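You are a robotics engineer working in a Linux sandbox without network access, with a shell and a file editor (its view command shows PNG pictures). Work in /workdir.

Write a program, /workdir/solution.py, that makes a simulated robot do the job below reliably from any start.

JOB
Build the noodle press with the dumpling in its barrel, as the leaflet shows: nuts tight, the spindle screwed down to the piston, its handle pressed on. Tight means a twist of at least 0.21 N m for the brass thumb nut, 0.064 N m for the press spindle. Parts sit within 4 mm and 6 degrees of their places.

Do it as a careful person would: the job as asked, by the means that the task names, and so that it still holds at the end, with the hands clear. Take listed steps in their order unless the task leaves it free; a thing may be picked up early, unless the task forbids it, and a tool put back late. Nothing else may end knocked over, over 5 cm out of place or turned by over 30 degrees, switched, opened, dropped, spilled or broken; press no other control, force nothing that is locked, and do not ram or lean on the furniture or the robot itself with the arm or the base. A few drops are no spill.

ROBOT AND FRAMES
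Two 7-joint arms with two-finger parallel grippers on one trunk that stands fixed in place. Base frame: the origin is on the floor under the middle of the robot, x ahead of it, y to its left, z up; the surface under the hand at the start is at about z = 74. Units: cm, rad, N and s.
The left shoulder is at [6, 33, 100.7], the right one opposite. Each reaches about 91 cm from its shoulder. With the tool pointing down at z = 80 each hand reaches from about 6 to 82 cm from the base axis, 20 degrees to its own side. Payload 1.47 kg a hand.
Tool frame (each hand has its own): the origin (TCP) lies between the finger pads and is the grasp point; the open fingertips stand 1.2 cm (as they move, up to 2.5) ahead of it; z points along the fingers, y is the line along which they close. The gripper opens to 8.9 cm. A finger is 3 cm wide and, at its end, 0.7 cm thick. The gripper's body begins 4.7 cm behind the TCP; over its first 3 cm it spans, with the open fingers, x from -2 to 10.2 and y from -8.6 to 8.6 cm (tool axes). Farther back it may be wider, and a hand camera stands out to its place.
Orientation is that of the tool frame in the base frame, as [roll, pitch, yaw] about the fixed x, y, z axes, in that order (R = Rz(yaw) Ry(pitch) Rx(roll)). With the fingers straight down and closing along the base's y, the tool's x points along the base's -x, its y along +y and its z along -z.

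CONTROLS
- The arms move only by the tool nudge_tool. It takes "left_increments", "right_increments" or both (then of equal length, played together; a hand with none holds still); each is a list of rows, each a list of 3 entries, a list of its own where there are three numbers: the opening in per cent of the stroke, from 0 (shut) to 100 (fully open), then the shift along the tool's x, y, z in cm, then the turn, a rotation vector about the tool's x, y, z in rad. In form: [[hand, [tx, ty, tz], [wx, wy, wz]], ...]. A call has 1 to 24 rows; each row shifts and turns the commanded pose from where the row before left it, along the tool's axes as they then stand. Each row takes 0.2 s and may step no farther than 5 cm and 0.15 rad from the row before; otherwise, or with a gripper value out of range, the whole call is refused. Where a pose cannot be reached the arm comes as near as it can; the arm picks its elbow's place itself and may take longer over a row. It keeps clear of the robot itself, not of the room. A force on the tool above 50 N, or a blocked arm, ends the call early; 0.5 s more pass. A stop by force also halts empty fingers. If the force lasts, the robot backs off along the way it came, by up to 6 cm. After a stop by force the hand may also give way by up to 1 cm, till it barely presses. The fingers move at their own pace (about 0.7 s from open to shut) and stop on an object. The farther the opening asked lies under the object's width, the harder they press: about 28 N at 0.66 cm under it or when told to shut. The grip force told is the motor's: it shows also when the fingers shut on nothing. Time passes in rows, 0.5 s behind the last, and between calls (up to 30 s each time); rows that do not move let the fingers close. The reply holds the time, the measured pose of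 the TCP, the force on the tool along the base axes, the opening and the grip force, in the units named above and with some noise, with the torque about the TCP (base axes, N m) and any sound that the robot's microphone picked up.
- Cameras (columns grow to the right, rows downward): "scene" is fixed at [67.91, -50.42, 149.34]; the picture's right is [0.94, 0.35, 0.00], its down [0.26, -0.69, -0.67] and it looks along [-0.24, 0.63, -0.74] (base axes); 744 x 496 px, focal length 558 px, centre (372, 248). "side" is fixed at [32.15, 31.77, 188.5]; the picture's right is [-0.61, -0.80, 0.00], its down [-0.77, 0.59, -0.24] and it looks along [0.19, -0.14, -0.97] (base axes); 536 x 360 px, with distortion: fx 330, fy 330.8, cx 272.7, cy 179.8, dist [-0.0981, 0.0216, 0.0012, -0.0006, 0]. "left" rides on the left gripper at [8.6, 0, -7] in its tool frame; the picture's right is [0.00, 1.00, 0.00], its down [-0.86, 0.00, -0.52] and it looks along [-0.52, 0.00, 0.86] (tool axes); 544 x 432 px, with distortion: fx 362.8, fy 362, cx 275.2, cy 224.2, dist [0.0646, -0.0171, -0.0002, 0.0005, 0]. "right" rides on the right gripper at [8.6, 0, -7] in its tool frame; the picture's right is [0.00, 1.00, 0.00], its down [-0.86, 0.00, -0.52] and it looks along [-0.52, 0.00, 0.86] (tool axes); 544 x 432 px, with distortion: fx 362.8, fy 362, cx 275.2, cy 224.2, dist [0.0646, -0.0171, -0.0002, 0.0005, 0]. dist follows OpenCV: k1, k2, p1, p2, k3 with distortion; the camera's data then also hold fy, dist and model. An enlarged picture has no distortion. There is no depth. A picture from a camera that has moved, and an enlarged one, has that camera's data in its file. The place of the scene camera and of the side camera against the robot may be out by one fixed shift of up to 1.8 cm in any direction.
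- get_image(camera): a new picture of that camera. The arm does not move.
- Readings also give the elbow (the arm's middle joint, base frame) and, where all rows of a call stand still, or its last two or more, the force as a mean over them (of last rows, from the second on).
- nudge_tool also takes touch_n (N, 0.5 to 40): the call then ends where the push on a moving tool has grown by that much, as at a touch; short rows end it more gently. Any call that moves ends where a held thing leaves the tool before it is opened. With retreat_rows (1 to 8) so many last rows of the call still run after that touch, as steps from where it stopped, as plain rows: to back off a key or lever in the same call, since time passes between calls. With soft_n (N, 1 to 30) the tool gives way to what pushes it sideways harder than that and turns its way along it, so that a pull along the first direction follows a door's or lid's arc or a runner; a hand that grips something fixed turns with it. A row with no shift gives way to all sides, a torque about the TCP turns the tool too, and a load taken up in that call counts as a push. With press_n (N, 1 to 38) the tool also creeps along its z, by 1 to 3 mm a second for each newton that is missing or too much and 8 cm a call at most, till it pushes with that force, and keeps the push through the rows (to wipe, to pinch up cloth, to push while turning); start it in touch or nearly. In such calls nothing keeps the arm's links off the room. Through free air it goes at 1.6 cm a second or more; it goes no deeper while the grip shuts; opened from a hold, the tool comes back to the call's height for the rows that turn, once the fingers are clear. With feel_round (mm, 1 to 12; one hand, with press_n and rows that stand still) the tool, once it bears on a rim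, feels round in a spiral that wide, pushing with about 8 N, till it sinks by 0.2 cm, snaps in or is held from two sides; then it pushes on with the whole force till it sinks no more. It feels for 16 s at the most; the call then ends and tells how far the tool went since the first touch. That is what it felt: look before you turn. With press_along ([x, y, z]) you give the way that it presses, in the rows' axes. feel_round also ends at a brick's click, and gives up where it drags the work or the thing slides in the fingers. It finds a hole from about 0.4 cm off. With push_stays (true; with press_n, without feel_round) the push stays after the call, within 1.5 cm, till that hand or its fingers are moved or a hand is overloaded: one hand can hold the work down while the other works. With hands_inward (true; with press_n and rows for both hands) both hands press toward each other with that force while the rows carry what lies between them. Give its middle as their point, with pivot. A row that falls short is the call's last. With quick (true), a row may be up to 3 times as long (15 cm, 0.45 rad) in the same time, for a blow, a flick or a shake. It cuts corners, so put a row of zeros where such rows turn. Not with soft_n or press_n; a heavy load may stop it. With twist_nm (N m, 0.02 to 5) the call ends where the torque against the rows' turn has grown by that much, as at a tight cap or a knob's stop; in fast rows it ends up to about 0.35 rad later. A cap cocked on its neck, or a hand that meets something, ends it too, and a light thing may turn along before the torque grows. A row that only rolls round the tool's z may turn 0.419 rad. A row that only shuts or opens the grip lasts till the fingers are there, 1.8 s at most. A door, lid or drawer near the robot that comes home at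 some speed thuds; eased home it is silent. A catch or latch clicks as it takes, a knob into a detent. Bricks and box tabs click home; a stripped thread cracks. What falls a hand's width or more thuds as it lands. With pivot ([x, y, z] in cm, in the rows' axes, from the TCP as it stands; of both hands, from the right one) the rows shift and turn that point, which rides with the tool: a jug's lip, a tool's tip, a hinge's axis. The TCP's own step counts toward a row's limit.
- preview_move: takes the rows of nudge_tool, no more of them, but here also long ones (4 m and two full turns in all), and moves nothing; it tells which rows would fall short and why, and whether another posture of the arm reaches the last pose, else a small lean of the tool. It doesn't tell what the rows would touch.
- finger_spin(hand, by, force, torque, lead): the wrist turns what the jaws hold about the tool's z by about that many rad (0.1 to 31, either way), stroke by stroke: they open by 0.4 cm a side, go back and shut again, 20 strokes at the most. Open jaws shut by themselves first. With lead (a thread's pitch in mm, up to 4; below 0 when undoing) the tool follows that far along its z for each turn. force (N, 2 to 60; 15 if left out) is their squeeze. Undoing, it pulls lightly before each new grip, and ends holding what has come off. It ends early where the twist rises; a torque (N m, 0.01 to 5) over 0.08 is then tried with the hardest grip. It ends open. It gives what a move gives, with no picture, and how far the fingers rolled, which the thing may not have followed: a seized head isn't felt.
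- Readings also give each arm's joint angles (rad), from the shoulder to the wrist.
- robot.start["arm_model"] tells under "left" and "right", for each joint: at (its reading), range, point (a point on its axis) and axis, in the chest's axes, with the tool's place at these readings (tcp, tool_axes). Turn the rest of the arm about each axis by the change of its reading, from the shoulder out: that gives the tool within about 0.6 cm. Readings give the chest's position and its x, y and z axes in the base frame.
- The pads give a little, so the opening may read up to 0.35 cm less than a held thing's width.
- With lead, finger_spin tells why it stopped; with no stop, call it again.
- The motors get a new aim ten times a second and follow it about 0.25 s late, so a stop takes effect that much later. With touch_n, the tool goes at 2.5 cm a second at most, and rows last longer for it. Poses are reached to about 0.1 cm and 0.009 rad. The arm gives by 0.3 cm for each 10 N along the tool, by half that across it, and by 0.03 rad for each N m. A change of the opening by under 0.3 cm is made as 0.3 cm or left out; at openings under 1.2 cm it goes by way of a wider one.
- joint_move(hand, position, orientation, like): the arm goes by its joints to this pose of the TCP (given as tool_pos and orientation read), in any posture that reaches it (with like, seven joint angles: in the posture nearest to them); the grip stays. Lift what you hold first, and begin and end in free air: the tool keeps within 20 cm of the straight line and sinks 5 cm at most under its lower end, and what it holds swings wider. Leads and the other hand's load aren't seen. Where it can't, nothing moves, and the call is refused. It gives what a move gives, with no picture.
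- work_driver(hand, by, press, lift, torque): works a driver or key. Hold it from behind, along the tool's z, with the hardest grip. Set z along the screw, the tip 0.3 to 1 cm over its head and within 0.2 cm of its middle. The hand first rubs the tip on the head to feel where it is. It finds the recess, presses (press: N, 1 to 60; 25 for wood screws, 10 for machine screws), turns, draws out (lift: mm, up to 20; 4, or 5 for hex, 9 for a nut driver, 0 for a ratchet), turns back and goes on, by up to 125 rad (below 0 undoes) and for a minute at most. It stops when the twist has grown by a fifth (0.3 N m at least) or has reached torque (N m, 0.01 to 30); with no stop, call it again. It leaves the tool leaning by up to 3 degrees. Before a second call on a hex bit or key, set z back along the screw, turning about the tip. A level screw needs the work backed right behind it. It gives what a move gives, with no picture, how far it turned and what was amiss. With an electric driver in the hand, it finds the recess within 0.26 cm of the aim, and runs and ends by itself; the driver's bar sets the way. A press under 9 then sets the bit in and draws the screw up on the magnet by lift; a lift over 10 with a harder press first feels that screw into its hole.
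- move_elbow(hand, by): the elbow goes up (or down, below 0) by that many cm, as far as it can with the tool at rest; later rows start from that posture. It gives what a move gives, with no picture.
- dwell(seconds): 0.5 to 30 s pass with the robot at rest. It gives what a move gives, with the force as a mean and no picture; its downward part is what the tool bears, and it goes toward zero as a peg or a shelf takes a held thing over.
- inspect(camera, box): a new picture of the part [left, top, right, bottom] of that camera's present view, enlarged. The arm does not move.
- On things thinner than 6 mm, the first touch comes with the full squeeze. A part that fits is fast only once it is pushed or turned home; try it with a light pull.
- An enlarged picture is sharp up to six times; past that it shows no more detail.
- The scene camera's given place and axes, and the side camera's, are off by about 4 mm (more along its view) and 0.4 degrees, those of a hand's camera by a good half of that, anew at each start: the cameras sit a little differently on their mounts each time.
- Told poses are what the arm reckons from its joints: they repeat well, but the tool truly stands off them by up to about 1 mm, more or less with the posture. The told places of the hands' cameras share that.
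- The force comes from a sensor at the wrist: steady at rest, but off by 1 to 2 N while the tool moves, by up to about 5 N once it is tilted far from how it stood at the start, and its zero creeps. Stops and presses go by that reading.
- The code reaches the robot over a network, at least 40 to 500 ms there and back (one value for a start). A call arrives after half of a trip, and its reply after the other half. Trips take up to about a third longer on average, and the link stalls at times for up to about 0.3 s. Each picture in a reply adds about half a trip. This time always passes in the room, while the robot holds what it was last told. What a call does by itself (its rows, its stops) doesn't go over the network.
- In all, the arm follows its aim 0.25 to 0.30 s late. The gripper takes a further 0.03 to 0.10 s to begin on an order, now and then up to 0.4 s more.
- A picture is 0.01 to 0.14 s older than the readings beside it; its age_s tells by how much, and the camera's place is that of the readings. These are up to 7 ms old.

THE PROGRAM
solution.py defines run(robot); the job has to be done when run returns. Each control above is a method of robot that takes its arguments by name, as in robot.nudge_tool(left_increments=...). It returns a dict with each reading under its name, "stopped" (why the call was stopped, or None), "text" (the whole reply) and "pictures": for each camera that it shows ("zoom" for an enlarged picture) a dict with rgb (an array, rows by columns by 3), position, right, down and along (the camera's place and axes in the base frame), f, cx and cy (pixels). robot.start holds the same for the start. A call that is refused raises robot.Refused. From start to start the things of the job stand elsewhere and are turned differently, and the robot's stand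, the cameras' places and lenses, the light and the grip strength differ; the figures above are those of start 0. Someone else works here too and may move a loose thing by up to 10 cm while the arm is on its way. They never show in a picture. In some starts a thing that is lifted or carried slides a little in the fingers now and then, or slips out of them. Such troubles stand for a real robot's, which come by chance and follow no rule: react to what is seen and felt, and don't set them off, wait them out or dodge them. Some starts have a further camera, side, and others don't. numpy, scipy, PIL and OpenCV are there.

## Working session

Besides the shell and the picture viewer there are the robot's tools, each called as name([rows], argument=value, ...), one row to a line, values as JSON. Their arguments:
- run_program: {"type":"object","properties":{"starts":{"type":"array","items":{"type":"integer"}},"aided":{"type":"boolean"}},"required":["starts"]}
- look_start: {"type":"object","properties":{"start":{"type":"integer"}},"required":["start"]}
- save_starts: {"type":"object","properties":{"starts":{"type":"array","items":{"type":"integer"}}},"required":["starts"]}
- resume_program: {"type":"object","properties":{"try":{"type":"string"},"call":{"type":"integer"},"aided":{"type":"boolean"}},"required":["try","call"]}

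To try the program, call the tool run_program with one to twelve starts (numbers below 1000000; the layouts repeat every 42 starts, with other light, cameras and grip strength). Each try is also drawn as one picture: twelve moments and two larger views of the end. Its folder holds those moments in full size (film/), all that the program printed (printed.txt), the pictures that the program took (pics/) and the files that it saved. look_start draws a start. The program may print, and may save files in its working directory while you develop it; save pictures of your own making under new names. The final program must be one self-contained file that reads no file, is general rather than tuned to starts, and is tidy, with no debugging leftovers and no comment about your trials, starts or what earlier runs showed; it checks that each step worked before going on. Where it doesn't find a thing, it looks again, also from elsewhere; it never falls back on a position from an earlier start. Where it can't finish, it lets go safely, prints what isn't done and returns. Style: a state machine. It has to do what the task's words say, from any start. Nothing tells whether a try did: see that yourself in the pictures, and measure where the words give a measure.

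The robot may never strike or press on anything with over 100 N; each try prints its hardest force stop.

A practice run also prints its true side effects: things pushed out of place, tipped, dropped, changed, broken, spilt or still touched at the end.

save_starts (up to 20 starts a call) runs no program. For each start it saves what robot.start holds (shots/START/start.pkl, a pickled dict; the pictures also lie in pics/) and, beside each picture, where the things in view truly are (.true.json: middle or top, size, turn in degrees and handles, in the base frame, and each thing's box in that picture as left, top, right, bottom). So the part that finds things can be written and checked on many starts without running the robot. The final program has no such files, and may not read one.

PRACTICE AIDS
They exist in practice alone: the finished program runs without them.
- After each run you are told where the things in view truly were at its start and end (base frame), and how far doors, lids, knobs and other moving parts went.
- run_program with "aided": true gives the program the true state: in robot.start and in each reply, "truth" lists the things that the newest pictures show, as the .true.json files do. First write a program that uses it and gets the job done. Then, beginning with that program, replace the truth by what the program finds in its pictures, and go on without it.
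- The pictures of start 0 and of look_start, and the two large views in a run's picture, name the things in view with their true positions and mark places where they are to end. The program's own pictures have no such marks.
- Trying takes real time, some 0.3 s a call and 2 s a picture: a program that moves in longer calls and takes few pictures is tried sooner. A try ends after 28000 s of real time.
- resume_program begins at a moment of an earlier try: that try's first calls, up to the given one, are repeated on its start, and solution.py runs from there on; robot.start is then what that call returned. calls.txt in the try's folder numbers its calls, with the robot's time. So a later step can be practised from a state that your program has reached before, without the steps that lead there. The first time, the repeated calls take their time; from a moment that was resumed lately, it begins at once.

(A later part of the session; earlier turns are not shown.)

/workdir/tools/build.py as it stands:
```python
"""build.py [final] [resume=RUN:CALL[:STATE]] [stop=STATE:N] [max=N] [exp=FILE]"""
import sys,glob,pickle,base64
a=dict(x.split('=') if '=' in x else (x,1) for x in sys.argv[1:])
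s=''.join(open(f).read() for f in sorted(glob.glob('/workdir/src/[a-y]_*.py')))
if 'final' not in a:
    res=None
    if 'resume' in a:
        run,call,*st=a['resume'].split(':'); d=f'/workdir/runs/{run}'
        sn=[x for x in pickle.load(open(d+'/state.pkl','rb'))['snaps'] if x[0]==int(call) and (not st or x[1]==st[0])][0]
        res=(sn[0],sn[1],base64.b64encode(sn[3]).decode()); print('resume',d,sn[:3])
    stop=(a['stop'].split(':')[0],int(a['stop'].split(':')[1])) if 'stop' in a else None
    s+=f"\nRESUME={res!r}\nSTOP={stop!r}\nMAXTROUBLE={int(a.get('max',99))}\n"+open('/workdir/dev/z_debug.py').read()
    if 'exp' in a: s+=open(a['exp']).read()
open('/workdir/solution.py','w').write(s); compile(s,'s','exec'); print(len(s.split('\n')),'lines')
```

View /tmp/o.png

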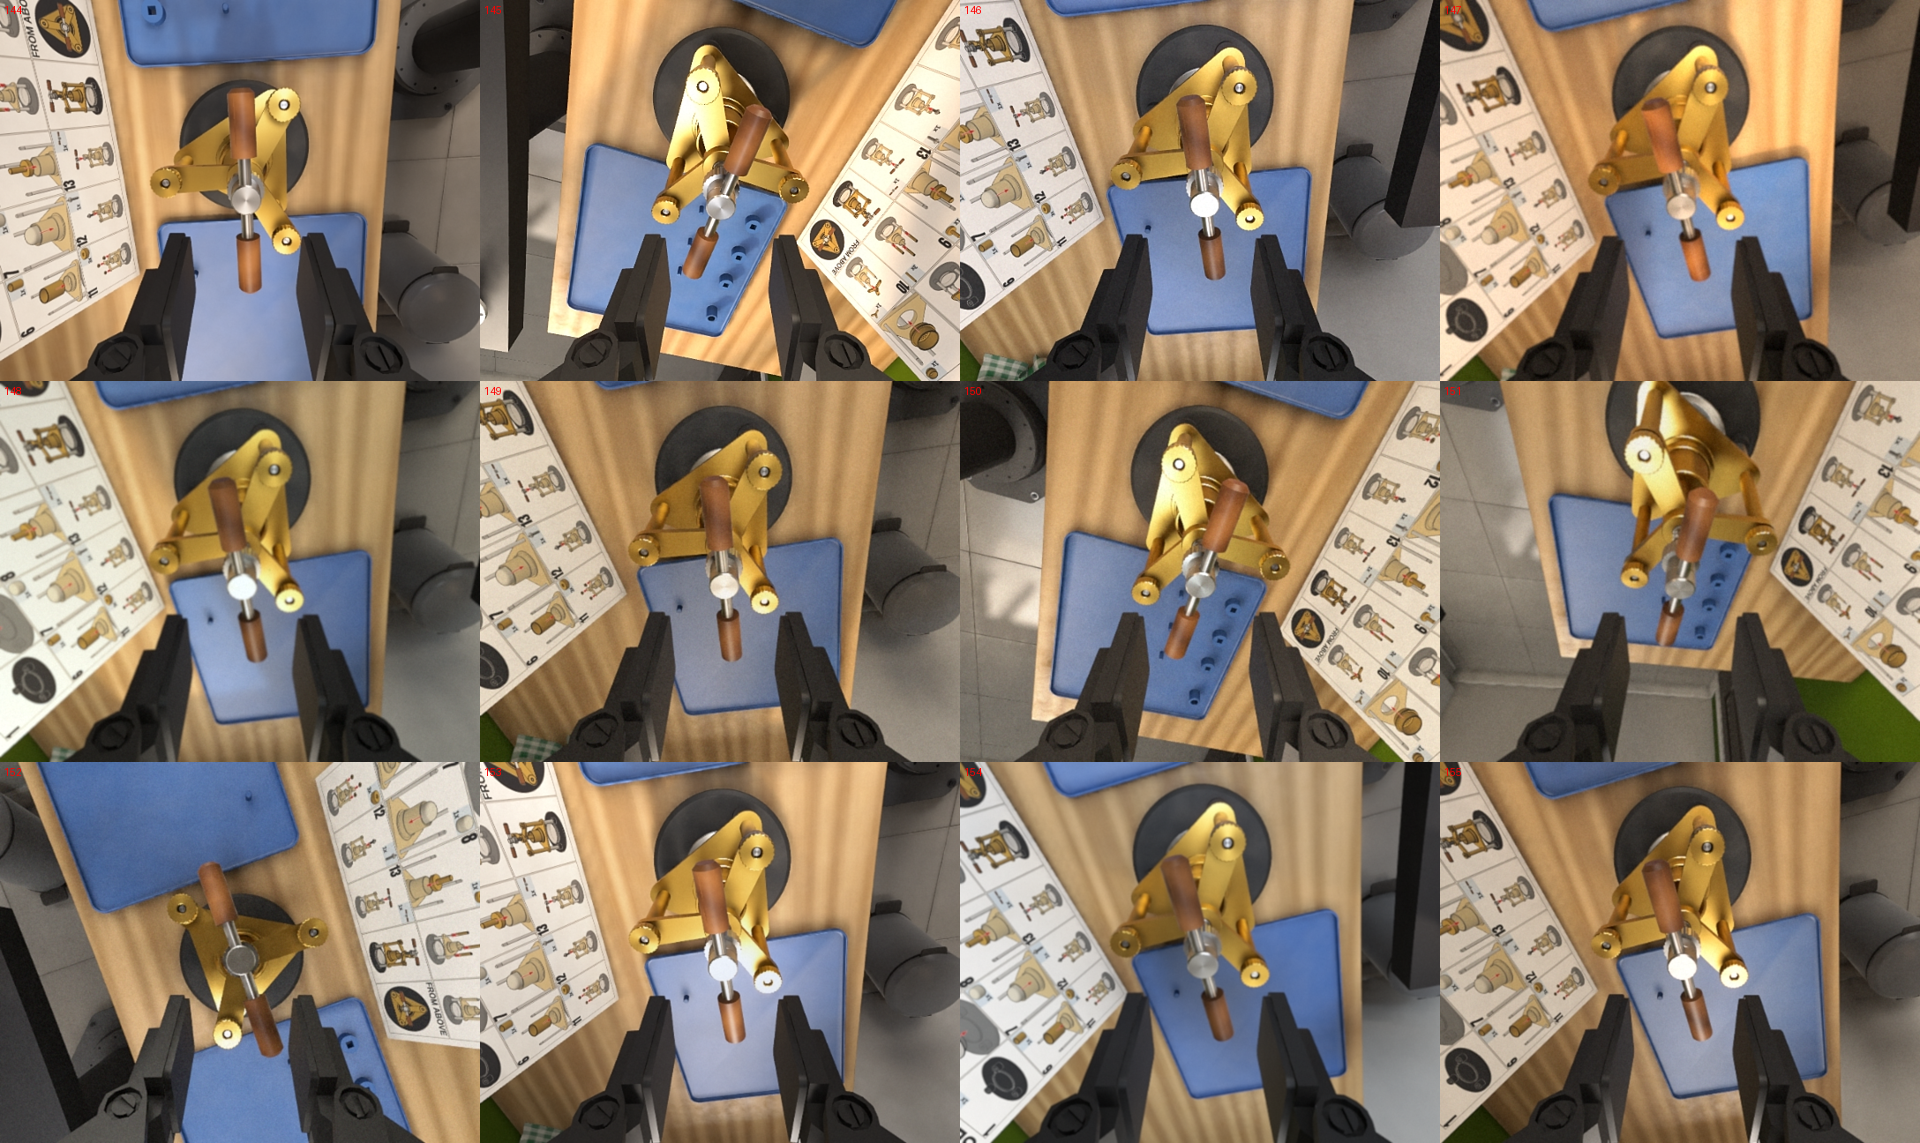

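```bash
cd /workdir && diff -rq src /tmp/src_063; python3 tools/build.py final && grep -nE 'open\(|pickle|truth|_D\[|RESUME|traceback' solution.py; awk 'length>120' solution.py | wc -l; cp solution.py /tmp/final_064.py
```

```text
1870 lines
0
```

run_program(starts=[156,157,158,159,160,161,162,163,164,165,166,167])

```text
start 156: the program ran to its end; ended at 1377 s after 622 calls; force stops 0; side effects: none; picture: runs/064_start156/film.png
truly, at the start (base frame, cm): cast iron press foot middle [47.4, 25.4, 75.6], turned -91.0 degrees; catch dish middle [36.0, 46.3, 75.2], turned -86.0 degrees; three-cornered plate middle [36.0, 66.8, 74.8], turned -86.0 degrees; three-armed yoke middle [51.5, 67.8, 75.4], turned -86.0 degrees; press leg middle [57.2, 6.5, 84.4], turned -90.0 degrees; brass sleeve middle [47.7, 6.5, 79.1], turned -90.0 degrees; press leg middle [57.2, -1.0, 84.4], turned -90.0 degrees; brass sleeve middle [47.7, -1.0, 79.1], turned -90.0 degrees; press leg middle [57.2, -8.5, 84.4], turned -90.0 degrees; brass sleeve middle [47.7, -8.5, 79.1], turned -90.0 degrees; holed die cup middle [47.1, 46.0, 75.6], turned -86.0 degrees; press barrel middle [47.7, -18.0, 77.5], turned -90.0 degrees; rice dumpling middle [33.7, -18.0, 76.1], turned -90.0 degrees; press piston middle [39.2, -8.5, 77.0], turned -90.0 degrees; brass thumb nut middle [32.2, 6.5, 75.1], turned -90.0 degrees; brass thumb nut middle [32.2, -1.0, 75.1], turned -90.0 degrees
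truly, at the end (base frame, cm): cast iron press foot middle [47.5, 25.4, 75.6], turned -91.0 degrees; catch dish middle [47.5, 25.4, 76.2], turned -70.0 degrees; three-cornered plate middle [49.2, 25.3, 83.6], turned -91.0 degrees; three-armed yoke middle [49.3, 25.3, 94.5], turned -91.0 degrees; press leg middle [54.7, 25.3, 85.4], turned -3.0 degrees; brass sleeve middle [54.7, 25.2, 88.7], turned -59.0 degrees; press leg middle [44.0, 31.7, 85.4], turned -62.0 degrees; brass sleeve middle [44.0, 31.7, 88.7], turned -41.0 degrees; press leg middle [43.8, 19.2, 85.4], turned -33.0 degrees; brass sleeve middle [43.8, 19.2, 88.7], turned -60.0 degrees; holed die cup middle [47.5, 25.3, 84.4], turned 138.0 degrees; press barrel middle [47.5, 25.3, 86.7], turned -106.0 degrees; rice dumpling middle [47.6, 25.4, 85.3], turned -79.0 degrees; press piston middle [47.6, 25.3, 89.6], turned -46.0 degrees; brass thumb nut middle [54.7, 25.3, 95.0], turned -115.0 degrees; brass thumb nut middle [44.0, 31.7, 95.0], turned -113.0 degrees
dumpling: the left hand fell short: stopped in row 1 (left hand): the held thing left the tool; the commanded pose is now the measured one
The noodle press is built.

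start 157: the program ran to its end; ended at 1261 s after 630 calls; force stops 0; side effects: none; picture: runs/064_start157/film.png
truly, at the start (base frame, cm): cast iron press foot middle [51.1, 10.0, 75.6], turned -87.0 degrees; catch dish middle [41.0, 30.4, 75.2], turned -87.0 degrees; three-cornered plate middle [41.4, 51.0, 74.8], turned -87.0 degrees; three-armed yoke middle [56.8, 51.7, 75.4], turned -87.0 degrees; press leg middle [62.2, -8.5, 84.4], turned -90.0 degrees; brass sleeve middle [52.7, -8.5, 79.1], turned -90.0 degrees; press leg middle [62.2, -16.0, 84.4], turned -90.0 degrees; brass sleeve middle [52.7, -16.0, 79.1], turned -90.0 degrees; press leg middle [62.2, -23.5, 84.4], turned -90.0 degrees; brass sleeve middle [52.7, -23.5, 79.1], turned -90.0 degrees; holed die cup middle [52.0, 29.9, 75.6], turned -87.0 degrees; press barrel middle [52.7, -33.0, 77.5], turned -90.0 degrees; rice dumpling middle [38.7, -33.0, 76.1], turned -90.0 degrees; press piston middle [44.2, -23.5, 77.0], turned -90.0 degrees; brass thumb nut middle [37.2, -8.5, 75.1], turned -90.0 degrees; brass thumb nut middle [37.2, -16.0, 75.1], turned -90.0 degrees
truly, at the end (base frame, cm): cast iron press foot middle [51.1, 10.0, 75.6], turned -87.0 degrees; catch dish middle [51.1, 10.0, 76.2], turned -84.0 degrees; three-cornered plate middle [52.9, 10.0, 83.6], turned -87.0 degrees; three-armed yoke middle [52.9, 10.0, 94.5], turned -87.0 degrees; press leg middle [58.3, 10.3, 85.4], turned -90.0 degrees; brass sleeve middle [58.3, 10.3, 88.7], turned -71.0 degrees; press leg middle [47.2, 16.0, 85.4], turned -59.0 degrees; brass sleeve middle [47.3, 16.0, 88.7], turned 6.0 degrees; press leg middle [47.8, 3.5, 85.4], turned -29.0 degrees; brass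 sleeve middle [47.9, 3.6, 88.7], turned -58.0 degrees; holed die cup middle [51.1, 10.0, 84.4], turned -85.0 degrees; press barrel middle [51.2, 10.1, 86.7], turned 3.0 degrees; rice dumpling middle [51.1, 10.1, 85.3], turned -26.0 degrees; press piston middle [51.3, 10.1, 89.6], turned -102.0 degrees; brass thumb nut middle [58.3, 10.3, 95.0], turned -110.0 degrees; brass thumb nut middle [47.2, 16.0, 95.0], turned -169.0 degrees
The noodle press is built.

start 158: the program ran to its end; ended at 1338 s after 605 calls; force stops 0; side effects: none; picture: runs/064_start158/film.png
truly, at the start (base frame, cm): cast iron press foot middle [51.2, 30.0, 75.6], turned -90.0 degrees; catch dish middle [39.8, 49.5, 75.2], turned -90.0 degrees; three-cornered plate middle [41.1, 70.1, 74.8], turned -90.0 degrees; three-armed yoke middle [56.6, 70.1, 75.4], turned -90.0 degrees; press leg middle [62.2, 11.5, 84.4], turned -90.0 degrees; brass sleeve middle [52.7, 11.5, 79.1], turned -90.0 degrees; press leg middle [62.2, 4.0, 84.4], turned -90.0 degrees; brass sleeve middle [52.7, 4.0, 79.1], turned -90.0 degrees; press leg middle [62.2, -3.5, 84.4], turned -90.0 degrees; brass sleeve middle [52.7, -3.5, 79.1], turned -90.0 degrees; holed die cup middle [50.8, 48.6, 75.6], turned -90.0 degrees; press barrel middle [52.7, -13.0, 77.5], turned -90.0 degrees; rice dumpling middle [38.7, -13.0, 76.1], turned -90.0 degrees; press piston middle [44.2, -3.5, 77.0], turned -90.0 degrees; brass thumb nut middle [37.2, 11.5, 75.1], turned -90.0 degrees; brass thumb nut middle [37.2, 4.0, 75.1], turned -90.0 degrees
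truly, at the end (base frame, cm): cast iron press foot middle [51.2, 30.0, 75.6], turned -90.0 degrees; catch dish middle [51.3, 30.1, 76.2], turned -72.0 degrees; three-cornered plate middle [53.0, 30.0, 83.6], turned -90.0 degrees; three-armed yoke middle [53.0, 30.0, 94.5], turned -90.0 degrees; press leg middle [58.4, 30.0, 85.4], turned -2.0 degrees; brass sleeve middle [58.4, 30.0, 88.7], turned -45.0 degrees; press leg middle [47.6, 36.2, 85.4], turned -62.0 degrees; brass sleeve middle [47.7, 36.2, 88.7], turned -45.0 degrees; press leg middle [47.6, 23.8, 85.4], turned -32.0 degrees; brass sleeve middle [47.6, 23.8, 88.7], turned -60.0 degrees; holed die cup middle [51.3, 29.9, 84.4], turned 150.0 degrees; press barrel middle [51.3, 29.8, 86.7], turned -105.0 degrees; rice dumpling middle [51.2, 29.8, 85.3], turned -82.0 degrees; press piston middle [51.4, 29.8, 89.6], turned -45.0 degrees; brass thumb nut middle [58.4, 30.0, 95.0], turned -113.0 degrees; brass thumb nut middle [47.6, 36.2, 95.0], turned -108.0 degrees
The noodle press is built.

start 159: the program ran to its end; ended at 938 s after 353 calls; force stops 0; side effects: none; picture: runs/064_start159/film.png
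truly, at the start (base frame, cm): cast iron press foot middle [46.2, 10.0, 75.6], turned -90.0 degrees; catch dish middle [35.6, 29.9, 75.2], turned -88.0 degrees; three-cornered plate middle [36.2, 50.5, 74.8], turned -88.0 degrees; three-armed yoke middle [51.7, 50.9, 75.4], turned -88.0 degrees; press leg middle [57.2, -8.5, 84.4], turned -90.0 degrees; brass sleeve middle [47.7, -8.5, 79.1], turned -90.0 degrees; press leg middle [57.2, -16.0, 84.4], turned -90.0 degrees; brass sleeve middle [47.7, -16.0, 79.1], turned -90.0 degrees; press leg middle [57.2, -23.5, 84.4], turned -90.0 degrees; brass sleeve middle [47.7, -23.5, 79.1], turned -90.0 degrees; holed die cup middle [46.6, 29.3, 75.6], turned -88.0 degrees; press barrel middle [47.7, -33.0, 77.5], turned -90.0 degrees; rice dumpling middle [33.7, -33.0, 76.1], turned -90.0 degrees; press piston middle [39.2, -23.5, 77.0], turned -90.0 degrees; brass thumb nut middle [32.2, -8.5, 75.1], turned -90.0 degrees; brass thumb nut middle [32.2, -16.0, 75.1], turned -90.0 degrees
truly, at the end (base frame, cm): cast iron press foot middle [44.6, 9.8, 75.6], turned -88.0 degrees; catch dish middle [41.4, 8.0, 78.3], turned -98.0 degrees; three-cornered plate middle [36.2, 50.5, 74.8], turned -88.0 degrees; three-armed yoke middle [51.7, 50.9, 75.4], turned -88.0 degrees; press leg middle [57.1, 24.4, 75.8], turned -152.0 degrees; brass sleeve middle [47.7, -8.5, 79.1], turned -90.0 degrees; press leg middle [40.8, 15.9, 85.4], turned -58.0 degrees; brass sleeve middle [47.7, -16.0, 79.1], turned -90.0 degrees; press leg middle [50.5, 15.5, 75.9], turned 164.0 degrees; brass sleeve middle [47.7, -23.5, 79.1], turned -90.0 degrees; holed die cup middle [46.6, 29.3, 75.6], turned -88.0 degrees; press barrel middle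 [47.7, -33.0, 77.5], turned -90.0 degrees; rice dumpling middle [33.7, -33.0, 76.1], turned -90.0 degrees; press piston middle [39.2, -23.5, 77.0], turned -90.0 degrees; brass thumb nut middle [32.2, -8.5, 75.1], turned -90.0 degrees; brass thumb nut middle [32.2, -16.0, 75.1], turned -90.0 degrees
leg: the press has been moved
leg: it is not in its place
leg: it is nowhere to be seen
leg: it is nowhere to be seen
leg: it is nowhere to be seen
leg: it is nowhere to be seen
leg: it is nowhere to be seen
leg: it is nowhere to be seen
Not done: leg, plate, cup, barrel, dumpling, piston, sleeve, sleeve, sleeve, yoke, nut, nut, nut, spindle, handle

start 160: the program ran to its end; ended at 1256 s after 539 calls; force stops 0; side effects: none; picture: runs/064_start160/film.png
truly, at the start (base frame, cm): cast iron press foot middle [66.2, 10.0, 75.6], turned -90.0 degrees; catch dish middle [54.7, 32.1, 75.2], turned -89.0 degrees; three-cornered plate middle [55.6, 52.7, 74.8], turned -89.0 degrees; three-armed yoke middle [71.1, 53.0, 75.4], turned -89.0 degrees; press leg middle [77.2, -8.5, 84.4], turned -90.0 degrees; brass sleeve middle [67.7, -8.5, 79.1], turned -90.0 degrees; press leg middle [77.2, -16.0, 84.4], turned -90.0 degrees; brass sleeve middle [67.7, -16.0, 79.1], turned -90.0 degrees; press leg middle [77.2, -23.5, 84.4], turned -90.0 degrees; brass sleeve middle [67.7, -23.5, 79.1], turned -90.0 degrees; holed die cup middle [65.8, 31.4, 75.6], turned -89.0 degrees; press barrel middle [67.7, -33.0, 77.5], turned -90.0 degrees; rice dumpling middle [53.7, -33.0, 76.1], turned -90.0 degrees; press piston middle [59.2, -23.5, 77.0], turned -90.0 degrees; brass thumb nut middle [52.2, -8.5, 75.1], turned -90.0 degrees; brass thumb nut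 middle [52.2, -16.0, 75.1], turned -90.0 degrees
truly, at the end (base frame, cm): cast iron press foot middle [66.2, 10.0, 75.6], turned -90.0 degrees; catch dish middle [66.3, 10.1, 76.2], turned -86.0 degrees; three-cornered plate middle [65.3, 8.5, 83.6], turned 149.0 degrees; three-armed yoke middle [68.0, 10.1, 94.5], turned -91.0 degrees; press leg middle [73.4, 10.0, 85.4], turned -3.0 degrees; brass sleeve middle [73.4, 10.0, 88.7], turned -76.0 degrees; press leg middle [62.6, 16.3, 85.4], turned -60.0 degrees; brass sleeve middle [62.6, 16.4, 88.7], turned 16.0 degrees; press leg middle [62.6, 3.8, 85.4], turned -30.0 degrees; brass sleeve middle [62.6, 3.9, 88.7], turned -118.0 degrees; holed die cup middle [66.2, 10.0, 84.4], turned -90.0 degrees; press barrel middle [66.2, 10.0, 86.7], turned -120.0 degrees; rice dumpling middle [66.2, 9.9, 85.3], turned -68.0 degrees; press piston middle [66.3, 9.9, 89.6], turned 15.0 degrees; brass thumb nut middle [73.4, 10.0, 95.0], turned 15.0 degrees; brass thumb nut middle [52.2, -16.0, 75.1], turned -90.0 degrees
dumpling: it is not where it was
nut: it does not get tight
nut: no hand can turn the nut
nut: no hand can turn the nut
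nut: no hand can turn the nut
nut: no hand can turn the nut
nut: no hand can turn the nut
nut: no hand can turn the nut
nut: no hand can turn the nut
Not done: nut, nut, nut, spindle, handle

start 161: the program ran to its end; ended at 1186 s after 611 calls; force stops 0; side effects: none; picture: runs/064_start161/film.png
truly, at the start (base frame, cm): cast iron press foot middle [45.8, 24.5, 75.6], turned -89.0 degrees; catch dish middle [34.2, 45.9, 75.2], turned -92.0 degrees; three-cornered plate middle [36.0, 66.3, 74.8], turned -92.0 degrees; three-armed yoke middle [51.5, 65.9, 75.4], turned -92.0 degrees; press leg middle [57.2, 6.5, 84.4], turned -90.0 degrees; brass sleeve middle [47.7, 6.5, 79.1], turned -90.0 degrees; press leg middle [57.2, -1.0, 84.4], turned -90.0 degrees; brass sleeve middle [47.7, -1.0, 79.1], turned -90.0 degrees; press leg middle [57.2, -8.5, 84.4], turned -90.0 degrees; brass sleeve middle [47.7, -8.5, 79.1], turned -90.0 degrees; holed die cup middle [45.1, 44.6, 75.6], turned -92.0 degrees; press barrel middle [47.7, -18.0, 77.5], turned -90.0 degrees; rice dumpling middle [33.7, -18.0, 76.1], turned -90.0 degrees; press piston middle [39.2, -8.5, 77.0], turned -90.0 degrees; brass thumb nut middle [32.2, 6.5, 75.1], turned -90.0 degrees; brass thumb nut middle [32.2, -1.0, 75.1], turned -90.0 degrees
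truly, at the end (base frame, cm): cast iron press foot middle [45.9, 24.5, 75.6], turned -89.0 degrees; catch dish middle [45.8, 24.6, 76.2], turned -75.0 degrees; three-cornered plate middle [47.6, 24.5, 83.6], turned -89.0 degrees; three-armed yoke middle [47.7, 24.5, 94.5], turned -89.0 degrees; press leg middle [53.0, 24.6, 85.4], turned -1.0 degrees; brass sleeve middle [53.1, 24.6, 88.7], turned -58.0 degrees; press leg middle [42.2, 30.7, 85.4], turned -61.0 degrees; brass sleeve middle [42.2, 30.6, 88.7], turned -44.0 degrees; press leg middle [42.3, 18.2, 85.4], turned -32.0 degrees; brass sleeve middle [42.3, 18.3, 88.7], turned -73.0 degrees; holed die cup middle [45.9, 24.5, 84.4], turned 150.0 degrees; press barrel middle [46.0, 24.6, 86.7], turned 16.0 degrees; rice dumpling middle [46.0, 24.5, 85.3], turned -83.0 degrees; press piston middle [46.0, 24.6, 89.6], turned -44.0 degrees; brass thumb nut middle [53.0, 24.6, 95.0], turned -110.0 degrees; brass thumb nut middle [42.2, 30.7, 95.0], turned -107.0 degrees
The noodle press is built.

start 162: the program ran to its end; ended at 1389 s after 630 calls; force stops 0; side effects: none; picture: runs/064_start162/film.png
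truly, at the start (base frame, cm): cast iron press foot middle [49.6, 15.2, 75.6], turned -90.0 degrees; catch dish middle [40.9, 36.2, 75.2], turned -87.0 degrees; three-cornered plate middle [41.2, 56.7, 74.8], turned -87.0 degrees; three-armed yoke middle [56.7, 57.5, 75.4], turned -87.0 degrees; press leg middle [62.2, -3.5, 84.4], turned -90.0 degrees; brass sleeve middle [52.7, -3.5, 79.1], turned -90.0 degrees; press leg middle [62.2, -11.0, 84.4], turned -90.0 degrees; brass sleeve middle [52.7, -11.0, 79.1], turned -90.0 degrees; press leg middle [62.2, -18.5, 84.4], turned -90.0 degrees; brass sleeve middle [52.7, -18.5, 79.1], turned -90.0 degrees; holed die cup middle [52.0, 35.7, 75.6], turned -87.0 degrees; press barrel middle [52.7, -28.0, 77.5], turned -90.0 degrees; rice dumpling middle [38.7, -28.0, 76.1], turned -90.0 degrees; press piston middle [44.2, -18.5, 77.0], turned -90.0 degrees; brass thumb nut middle [37.2, -3.5, 75.1], turned -90.0 degrees; brass thumb nut middle [37.2, -11.0, 75.1], turned -90.0 degrees
truly, at the end (base frame, cm): cast iron press foot middle [49.7, 15.2, 75.6], turned -90.0 degrees; catch dish middle [49.7, 15.2, 76.2], turned -86.0 degrees; three-cornered plate middle [51.4, 15.2, 83.6], turned -90.0 degrees; three-armed yoke middle [51.5, 15.2, 94.5], turned -90.0 degrees; press leg middle [56.9, 15.3, 85.4], turned -92.0 degrees; brass sleeve middle [56.9, 15.2, 88.7], turned -58.0 degrees; press leg middle [46.0, 21.4, 85.4], turned -151.0 degrees; brass sleeve middle [46.0, 21.5, 88.7], turned -57.0 degrees; press leg middle [46.1, 9.0, 85.4], turned -32.0 degrees; brass sleeve middle [46.1, 9.0, 88.7], turned -61.0 degrees; holed die cup middle [49.7, 15.2, 84.4], turned 153.0 degrees; press barrel middle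 [49.8, 15.2, 86.7], turned -60.0 degrees; rice dumpling middle [49.7, 15.4, 85.3], turned -88.0 degrees; press piston middle [49.8, 15.2, 89.6], turned -45.0 degrees; brass thumb nut middle [56.8, 15.3, 95.0], turned -110.0 degrees; brass thumb nut middle [46.0, 21.4, 95.0], turned -171.0 degrees
The noodle press is built.

start 163: the program ran to its end; ended at 1131 s after 594 calls; force stops 0; side effects: none; picture: runs/064_start163/film.png
truly, at the start (base frame, cm): cast iron press foot middle [56.2, 30.0, 75.6], turned -90.0 degrees; catch dish middle [45.7, 50.0, 75.2], turned -90.0 degrees; three-cornered plate middle [47.0, 70.5, 74.8], turned -90.0 degrees; three-armed yoke middle [62.5, 70.5, 75.4], turned -90.0 degrees; press leg middle [66.8, 11.9, 84.4], turned -90.0 degrees; brass sleeve middle [57.3, 11.8, 79.1], turned -90.0 degrees; press leg middle [66.9, 4.4, 84.4], turned -90.0 degrees; brass sleeve middle [57.4, 4.3, 79.1], turned -90.0 degrees; press leg middle [66.9, -3.1, 84.4], turned -90.0 degrees; brass sleeve middle [57.4, -3.2, 79.1], turned -90.0 degrees; holed die cup middle [56.7, 49.0, 75.6], turned -90.0 degrees; press barrel middle [57.5, -12.7, 77.5], turned -90.0 degrees; rice dumpling middle [43.5, -12.8, 76.1], turned -90.0 degrees; press piston middle [48.9, -3.2, 77.0], turned -90.0 degrees; brass thumb nut middle [41.8, 11.7, 75.1], turned -90.0 degrees; brass thumb nut middle [41.9, 4.2, 75.1], turned -90.0 degrees
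truly, at the end (base frame, cm): cast iron press foot middle [56.2, 30.0, 75.6], turned -90.0 degrees; catch dish middle [56.3, 30.0, 76.2], turned -75.0 degrees; three-cornered plate middle [58.0, 30.0, 83.6], turned -90.0 degrees; three-armed yoke middle [58.0, 30.0, 94.5], turned -90.0 degrees; press leg middle [63.4, 30.0, 85.4], turned -2.0 degrees; brass sleeve middle [63.4, 30.0, 88.7], turned -44.0 degrees; press leg middle [52.6, 36.2, 85.4], turned -62.0 degrees; brass sleeve middle [52.7, 36.2, 88.7], turned -44.0 degrees; press leg middle [52.6, 23.8, 85.4], turned -32.0 degrees; brass sleeve middle [52.6, 23.7, 88.7], turned -75.0 degrees; holed die cup middle [56.3, 29.9, 84.4], turned 134.0 degrees; press barrel middle [56.3, 29.9, 86.7], turned -105.0 degrees; rice dumpling middle [56.3, 29.9, 85.3], turned -81.0 degrees; press piston middle [56.4, 29.9, 89.6], turned -60.0 degrees; brass thumb nut middle [63.4, 30.0, 95.0], turned -113.0 degrees; brass thumb nut middle [52.6, 36.2, 95.0], turned -113.0 degrees
The noodle press is built.

start 164: the program ran to its end; ended at 1408 s after 670 calls; force stops 0; side effects: none; picture: runs/064_start164/film.png
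truly, at the start (base frame, cm): cast iron press foot middle [61.2, 25.0, 75.6], turned -90.0 degrees; catch dish middle [49.2, 46.6, 75.2], turned -90.0 degrees; three-cornered plate middle [50.4, 67.1, 74.8], turned -90.0 degrees; three-armed yoke middle [65.9, 67.2, 75.4], turned -90.0 degrees; press leg middle [71.3, 6.5, 84.4], turned -88.0 degrees; brass sleeve middle [61.8, 6.2, 79.1], turned -88.0 degrees; press leg middle [71.5, -1.0, 84.4], turned -88.0 degrees; brass sleeve middle [62.0, -1.2, 79.1], turned -88.0 degrees; press leg middle [71.7, -8.5, 84.4], turned -88.0 degrees; brass sleeve middle [62.3, -8.7, 79.1], turned -88.0 degrees; holed die cup middle [60.2, 45.7, 75.6], turned -90.0 degrees; press barrel middle [62.5, -18.2, 77.5], turned -88.0 degrees; rice dumpling middle [48.5, -18.7, 76.1], turned -88.0 degrees; press piston middle [53.8, -9.0, 77.0], turned -88.0 degrees; brass thumb nut middle [46.3, 5.8, 75.1], turned -88.0 degrees; brass thumb nut middle [46.5, -1.7, 75.1], turned -88.0 degrees
truly, at the end (base frame, cm): cast iron press foot middle [61.2, 25.0, 75.6], turned -90.0 degrees; catch dish middle [61.2, 25.1, 76.2], turned -75.0 degrees; three-cornered plate middle [63.0, 25.0, 83.6], turned -90.0 degrees; three-armed yoke middle [63.0, 25.0, 94.5], turned -90.0 degrees; press leg middle [68.4, 25.0, 85.4], turned -92.0 degrees; brass sleeve middle [57.6, 31.3, 88.7], turned -40.0 degrees; press leg middle [57.6, 31.3, 85.4], turned -152.0 degrees; brass sleeve middle [57.6, 18.8, 88.7], turned -57.0 degrees; press leg middle [57.6, 18.8, 85.4], turned -32.0 degrees; brass sleeve middle [68.4, 25.0, 88.7], turned -73.0 degrees; holed die cup middle [61.2, 25.1, 84.4], turned 150.0 degrees; press barrel middle [61.2,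 25.1, 86.7], turned -88.0 degrees; rice dumpling middle [61.3, 25.2, 85.3], turned -79.0 degrees; press piston middle [61.3, 25.1, 89.6], turned -58.0 degrees; brass thumb nut middle [57.6, 31.3, 95.0], turned -109.0 degrees; brass thumb nut middle [57.6, 18.8, 95.0], turned -124.0 degrees
leg: it is not in its place
dumpling: it is not in the fingers
The noodle press is built.

start 165: the program ran to its end; ended at 1289 s after 661 calls; force stops 0; side effects: none; picture: runs/064_start165/film.png
truly, at the start (base frame, cm): cast iron press foot middle [61.2, 15.0, 75.6], turned -90.0 degrees; catch dish middle [49.4, 35.9, 75.2], turned -93.0 degrees; three-cornered plate middle [51.8, 56.3, 74.8], turned -93.0 degrees; three-armed yoke middle [67.3, 55.4, 75.4], turned -93.0 degrees; press leg middle [72.2, -3.5, 84.4], turned -90.0 degrees; brass sleeve middle [62.7, -3.5, 79.1], turned -90.0 degrees; press leg middle [72.2, -11.0, 84.4], turned -90.0 degrees; brass sleeve middle [62.7, -11.0, 79.1], turned -90.0 degrees; press leg middle [72.2, -18.5, 84.4], turned -90.0 degrees; brass sleeve middle [62.7, -18.5, 79.1], turned -90.0 degrees; holed die cup middle [60.3, 34.3, 75.6], turned -93.0 degrees; press barrel middle [62.7, -28.0, 77.5], turned -90.0 degrees; rice dumpling middle [48.7, -28.0, 76.1], turned -90.0 degrees; press piston middle [54.2, -18.5, 77.0], turned -90.0 degrees; brass thumb nut middle [47.2, -3.5, 75.1], turned -90.0 degrees; brass thumb nut middle [47.2, -11.0, 75.1], turned -90.0 degrees
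truly, at the end (base frame, cm): cast iron press foot middle [61.2, 15.0, 75.6], turned -90.0 degrees; catch dish middle [61.2, 15.1, 76.2], turned -78.0 degrees; three-cornered plate middle [63.0, 15.1, 83.6], turned -90.0 degrees; three-armed yoke middle [63.0, 15.1, 94.5], turned -90.0 degrees; press leg middle [68.4, 15.0, 85.4], turned -92.0 degrees; brass sleeve middle [68.4, 15.0, 88.7], turned -30.0 degrees; press leg middle [57.6, 21.3, 85.4], turned 28.0 degrees; brass sleeve middle [57.6, 21.3, 88.7], turned -89.0 degrees; press leg middle [57.6, 8.8, 85.4], turned -32.0 degrees; brass sleeve middle [57.7, 8.8, 88.7], turned 1.0 degrees; holed die cup middle [61.2, 15.0, 84.4], turned 147.0 degrees; press barrel middle [61.2, 15.0, 86.7], turned 15.0 degrees; rice dumpling middle [61.2, 15.0, 85.3], turned -105.0 degrees; press piston middle [61.2, 15.1, 89.6], turned -135.0 degrees; brass thumb nut middle [68.4, 15.0, 95.0], turned -111.0 degrees; brass thumb nut middle [57.6, 21.3, 95.0], turned -171.0 degrees
leg: it is not in its place
The noodle press is built.

start 166: the program ran to its end; ended at 1308 s after 664 calls; force stops 0; side effects: none; picture: runs/064_start166/film.png
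truly, at the start (base frame, cm): cast iron press foot middle [46.2, 15.0, 75.6], turned -90.0 degrees; catch dish middle [35.7, 35.0, 75.2], turned -90.0 degrees; three-cornered plate middle [37.0, 55.5, 74.8], turned -90.0 degrees; three-armed yoke middle [52.5, 55.5, 75.4], turned -90.0 degrees; press leg middle [57.2, -3.5, 84.4], turned -90.0 degrees; brass sleeve middle [47.7, -3.5, 79.1], turned -90.0 degrees; press leg middle [57.2, -11.0, 84.4], turned -90.0 degrees; brass sleeve middle [47.7, -11.0, 79.1], turned -90.0 degrees; press leg middle [57.2, -18.5, 84.4], turned -90.0 degrees; brass sleeve middle [47.7, -18.5, 79.1], turned -90.0 degrees; holed die cup middle [46.7, 34.0, 75.6], turned -90.0 degrees; press barrel middle [47.7, -28.0, 77.5], turned -90.0 degrees; rice dumpling middle [33.7, -28.0, 76.1], turned -90.0 degrees; press piston middle [39.2, -18.5, 77.0], turned -90.0 degrees; brass thumb nut middle [32.2, -3.5, 75.1], turned -90.0 degrees; brass thumb nut middle [32.2, -11.0, 75.1], turned -90.0 degrees
truly, at the end (base frame, cm): cast iron press foot middle [46.2, 15.0, 75.6], turned -90.0 degrees; catch dish middle [46.2, 15.1, 76.2], turned 135.0 degrees; three-cornered plate middle [45.3, 13.4, 83.6], turned 150.0 degrees; three-armed yoke middle [48.0, 15.0, 94.5], turned -90.0 degrees; press leg middle [53.4, 15.0, 85.4], turned -92.0 degrees; brass sleeve middle [53.4, 15.0, 88.7], turned -59.0 degrees; press leg middle [42.6, 21.2, 85.4], turned -62.0 degrees; brass sleeve middle [42.6, 21.2, 88.7], turned -59.0 degrees; press leg middle [42.6, 8.8, 85.4], turned -32.0 degrees; brass sleeve middle [42.6, 8.8, 88.7], turned -74.0 degrees; holed die cup middle [46.3, 15.0, 84.4], turned 151.0 degrees; press barrel middle [46.3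, 15.0, 86.7], turned -63.0 degrees; rice dumpling middle [46.3, 15.1, 85.3], turned -81.0 degrees; press piston middle [46.3, 15.0, 89.6], turned -45.0 degrees; brass thumb nut middle [53.4, 15.0, 95.0], turned -112.0 degrees; brass thumb nut middle [42.6, 21.2, 95.0], turned -170.0 degrees
dish: it is not in the fingers
nut: the left hand fell short: stopped in row 4 (left hand): the held thing left the tool; the commanded pose is now the measured one
The noodle press is built.

start 167: the program ran to its end; ended at 1412 s after 614 calls; force stops 0; side effects: none; picture: runs/064_start167/film.png
truly, at the start (base frame, cm): cast iron press foot middle [56.2, 25.0, 75.6], turned -90.0 degrees; catch dish middle [44.8, 47.1, 75.2], turned -90.0 degrees; three-cornered plate middle [46.1, 67.6, 74.8], turned -90.0 degrees; three-armed yoke middle [61.6, 67.7, 75.4], turned -90.0 degrees; press leg middle [67.2, 6.5, 84.4], turned -90.0 degrees; brass sleeve middle [57.7, 6.5, 79.1], turned -90.0 degrees; press leg middle [67.2, -1.0, 84.4], turned -90.0 degrees; brass sleeve middle [57.7, -1.0, 79.1], turned -90.0 degrees; press leg middle [67.2, -8.5, 84.4], turned -90.0 degrees; brass sleeve middle [57.7, -8.5, 79.1], turned -90.0 degrees; holed die cup middle [55.8, 46.1, 75.6], turned -90.0 degrees; press barrel middle [57.7, -18.0, 77.5], turned -90.0 degrees; rice dumpling middle [43.7, -18.0, 76.1], turned -90.0 degrees; press piston middle [49.2, -8.5, 77.0], turned -90.0 degrees; brass thumb nut middle [42.2, 6.5, 75.1], turned -90.0 degrees; brass thumb nut middle [42.2, -1.0, 75.1], turned -90.0 degrees
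truly, at the end (base frame, cm): cast iron press foot middle [56.2, 25.0, 75.6], turned -90.0 degrees; catch dish middle [56.3, 25.0, 76.2], turned -73.0 degrees; three-cornered plate middle [58.0, 25.1, 83.6], turned -90.0 degrees; three-armed yoke middle [58.0, 25.1, 94.5], turned -90.0 degrees; press leg middle [63.4, 25.0, 85.4], turned -2.0 degrees; brass sleeve middle [63.4, 25.1, 88.7], turned -59.0 degrees; press leg middle [52.6, 31.3, 85.4], turned 28.0 degrees; brass sleeve middle [52.6, 31.3, 88.7], turned -31.0 degrees; press leg middle [52.6, 18.8, 85.4], turned -32.0 degrees; brass sleeve middle [52.6, 18.8, 88.7], turned -58.0 degrees; holed die cup middle [56.3, 25.1, 84.4], turned 151.0 degrees; press barrel middle [56.4, 25.1, 86.7], turned 75.0 degrees; rice dumpling middle [56.4, 25.2, 85.3], turned -81.0 degrees; press piston middle [56.4, 25.2, 89.6], turned -45.0 degrees; brass thumb nut middle [63.4, 25.0, 95.0], turned -110.0 degrees; brass thumb nut middle [52.5, 31.3, 95.0], turned -107.0 degrees
The noodle press is built.
```

```bash
cd /workdir; ls runs/064_start160 | head; wc -l runs/064_start160/calls.txt; sed -n '318,345p' runs/064_start160/calls.txt | cut -c1-260; echo ...; tail -25 runs/064_start160/calls.txt | cut -c1-260
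```

```text
calls.txt
film
film.png
pics
printed.txt
solution.py
539 runs/064_start160/calls.txt
318 721.8 s nudge_tool
319 725.1 s nudge_tool
320 725.3 s get_image
321 727.0 s nudge_tool
322 727.3 s get_image
323 729.9 s nudge_tool
324 731.2 s nudge_tool
325 733.1 s nudge_tool
326 737.7 s nudge_tool
327 737.9 s get_image
328 744.2 s nudge_tool
329 744.4 s get_image
330 746.1 s nudge_tool
331 750.0 s nudge_tool
332 753.8 s nudge_tool
333 755.9 s nudge_tool
334 756.1 s get_image
335 758.4 s nudge_tool
336 758.6 s get_image
337 761.7 s nudge_tool
338 767.3 s nudge_tool
339 768.2 s nudge_tool
340 768.4 s get_image
341 770.0 s nudge_tool
342 770.2 s get_image
343 773.0 s nudge_tool
344 774.1 s nudge_tool
345 775.9 s nudge_tool
...
515 1216.4 s nudge_tool
516 1219.9 s nudge_tool
517 1221.9 s nudge_tool
518 1222.1 s get_image
519 1226.1 s nudge_tool
520 1226.3 s get_image
521 1228.4 s get_image
522 1229.9 s nudge_tool
523 1230.2 s get_image
524 1232.3 s get_image
525 1233.8 s nudge_tool
526 1234.0 s get_image
527 1236.1 s get_image
528 1237.6 s nudge_tool
529 1237.9 s get_image
530 1240.0 s get_image
531 1241.5 s nudge_tool
532 1241.7 s get_image
533 1243.8 s get_image
534 1245.3 s nudge_tool
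535 1245.6 s get_image
536 1247.8 s get_image
537 1249.3 s nudge_tool
538 1249.5 s get_image
539 1256.0 s nudge_tool
```

View /workdir/runs/064_start160/film.png

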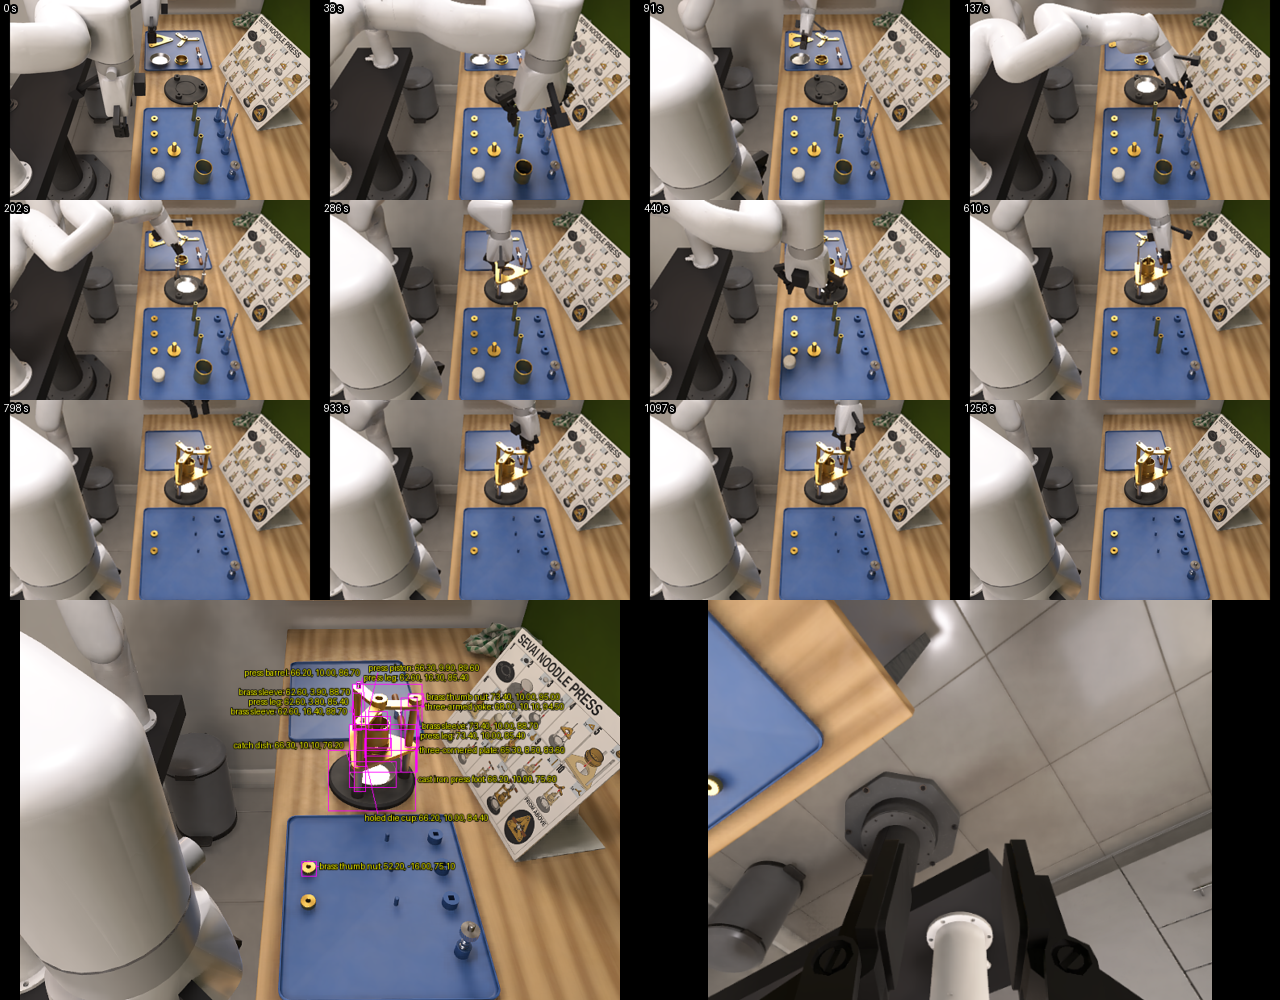

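View /workdir/runs/064_start159/film.png

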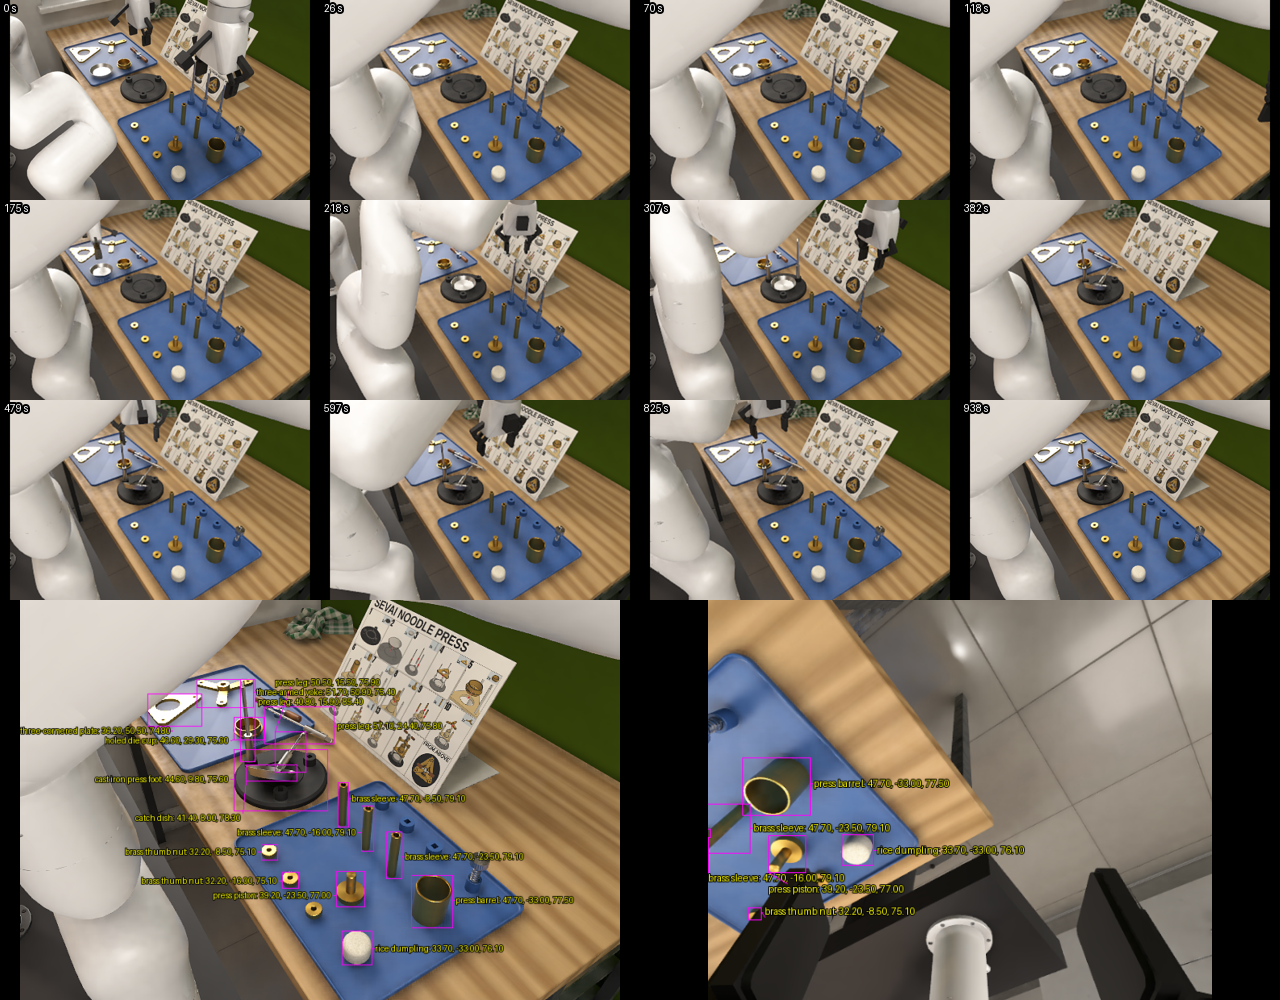

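```bash
cd /workdir && for r in 063_start151 053_start118 053_start109; do echo == $r; grep -nE '^(SCREW|CHOOSE nut|CHOOSE spindle)' runs/$r/log.txt | head -8; done; awk 'NR>=360 && NR<=516 {printf "%s:%.1f ", $1, $2-p; p=$2}' runs/064_start160/calls.txt; echo; grep -n get_image runs/064_start160/calls.txt | sed -n '95,125p' | cut -d: -f1 | tr '\n' ' '
```

```text
== 063_start151
618:CHOOSE nut call 328 t 748 
653:SCREW nut call 347 t 783 
786:CHOOSE nut call 478 t 1119 
823:SCREW nut call 497 t 1150 
885:CHOOSE nut call 557 t 1276 
927:SCREW nut call 581 t 1325 
989:CHOOSE spindle call 641 t 1452 
1025:SCREW spindle call 661 t 1493 
== 053_start118
564:CHOOSE nut call 320 t 796 
599:SCREW nut call 339 t 835 
748:CHOOSE nut call 486 t 1247 
785:SCREW nut call 505 t 1285 
846:CHOOSE nut call 564 t 1422 
890:SCREW nut call 590 t 1481 
953:CHOOSE spindle call 651 t 1620 
989:SCREW spindle call 671 t 1666 
== 053_start109
562:CHOOSE nut call 318 t 681 
597:SCREW nut call 337 t 713 
726:CHOOSE nut call 464 t 973 
761:SCREW nut call 483 t 1002 
823:CHOOSE nut call 543 t 1121 
861:SCREW nut call 563 t 1160 
924:CHOOSE spindle call 624 t 1285 
963:SCREW spindle call 645 t 1324 
360:808.4 361:1.6 362:3.8 363:1.1 364:3.9 365:1.1 366:4.0 367:1.1 368:3.8 369:1.3 370:3.8 371:1.1 372:3.7 373:1.2 374:4.0 375:1.1 376:3.6 377:1.1 378:3.9 379:1.1 380:3.6 381:1.1 382:3.8 383:1.1 384:3.6 385:1.3 386:4.2 387:1.6 388:3.7 389:1.3 390:4.6 391:1.9 392:3.7 393:1.3 394:3.8 395:1.2 396:3.5 397:1.4 398:3.7 399:1.3 400:3.7 401:1.4 402:3.7 403:1.9 404:3.6 405:1.3 406:3.8 407:1.2 408:3.7 409:2.1 410:3.7 411:1.2 412:3.9 413:1.3 414:3.8 415:1.3 416:4.7 417:1.1 418:4.6 419:1.1 420:3.8 421:1.1 422:3.8 423:1.1 424:4.4 425:1.1 426:3.8 427:1.9 428:3.6 429:1.2 430:3.7 431:1.2 432:3.6 433:1.3 434:3.8 435:1.1 436:3.7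 437:1.3 438:3.8 439:1.2 440:3.5 441:1.4 442:3.7 443:1.2 444:3.7 445:1.7 446:3.7 447:1.2 448:4.3 449:1.4 450:3.7 451:2.0 452:3.6 453:1.9 454:5.3 455:1.2 456:3.9 457:1.3 458:3.8 459:1.3 460:4.6 461:1.1 462:4.7 463:1.1 464:3.8 465:1.7 466:5.7 467:1.2 468:3.7 469:1.6 470:3.8 471:1.1 472:3.6 473:1.3 474:5.4 475:1.3 476:4.4 477:1.1 478:3.8 479:1.9 480:3.6 481:1.2 482:3.8 483:1.1 484:3.6 485:1.1 486:5.0 487:1.1 488:3.6 489:1.1 490:3.8 491:1.1 492:4.3 493:1.4 494:3.8 495:1.2 496:3.9 497:1.4 498:5.3 499:1.1 500:4.0 501:1.1 502:4.0 503:1.9 504:3.6 505:1.1 506:4.9 507:1.2 508:3.8 509:1.8 510:3.9 511:1.1 512:4.4 513:1.3 514:3.8 515:1.3 516:3.5 
329 334 336 340 342 347 349 354 356 359 518 520 521 523 524 526 527 529 530 532 533 535 536 538 
```

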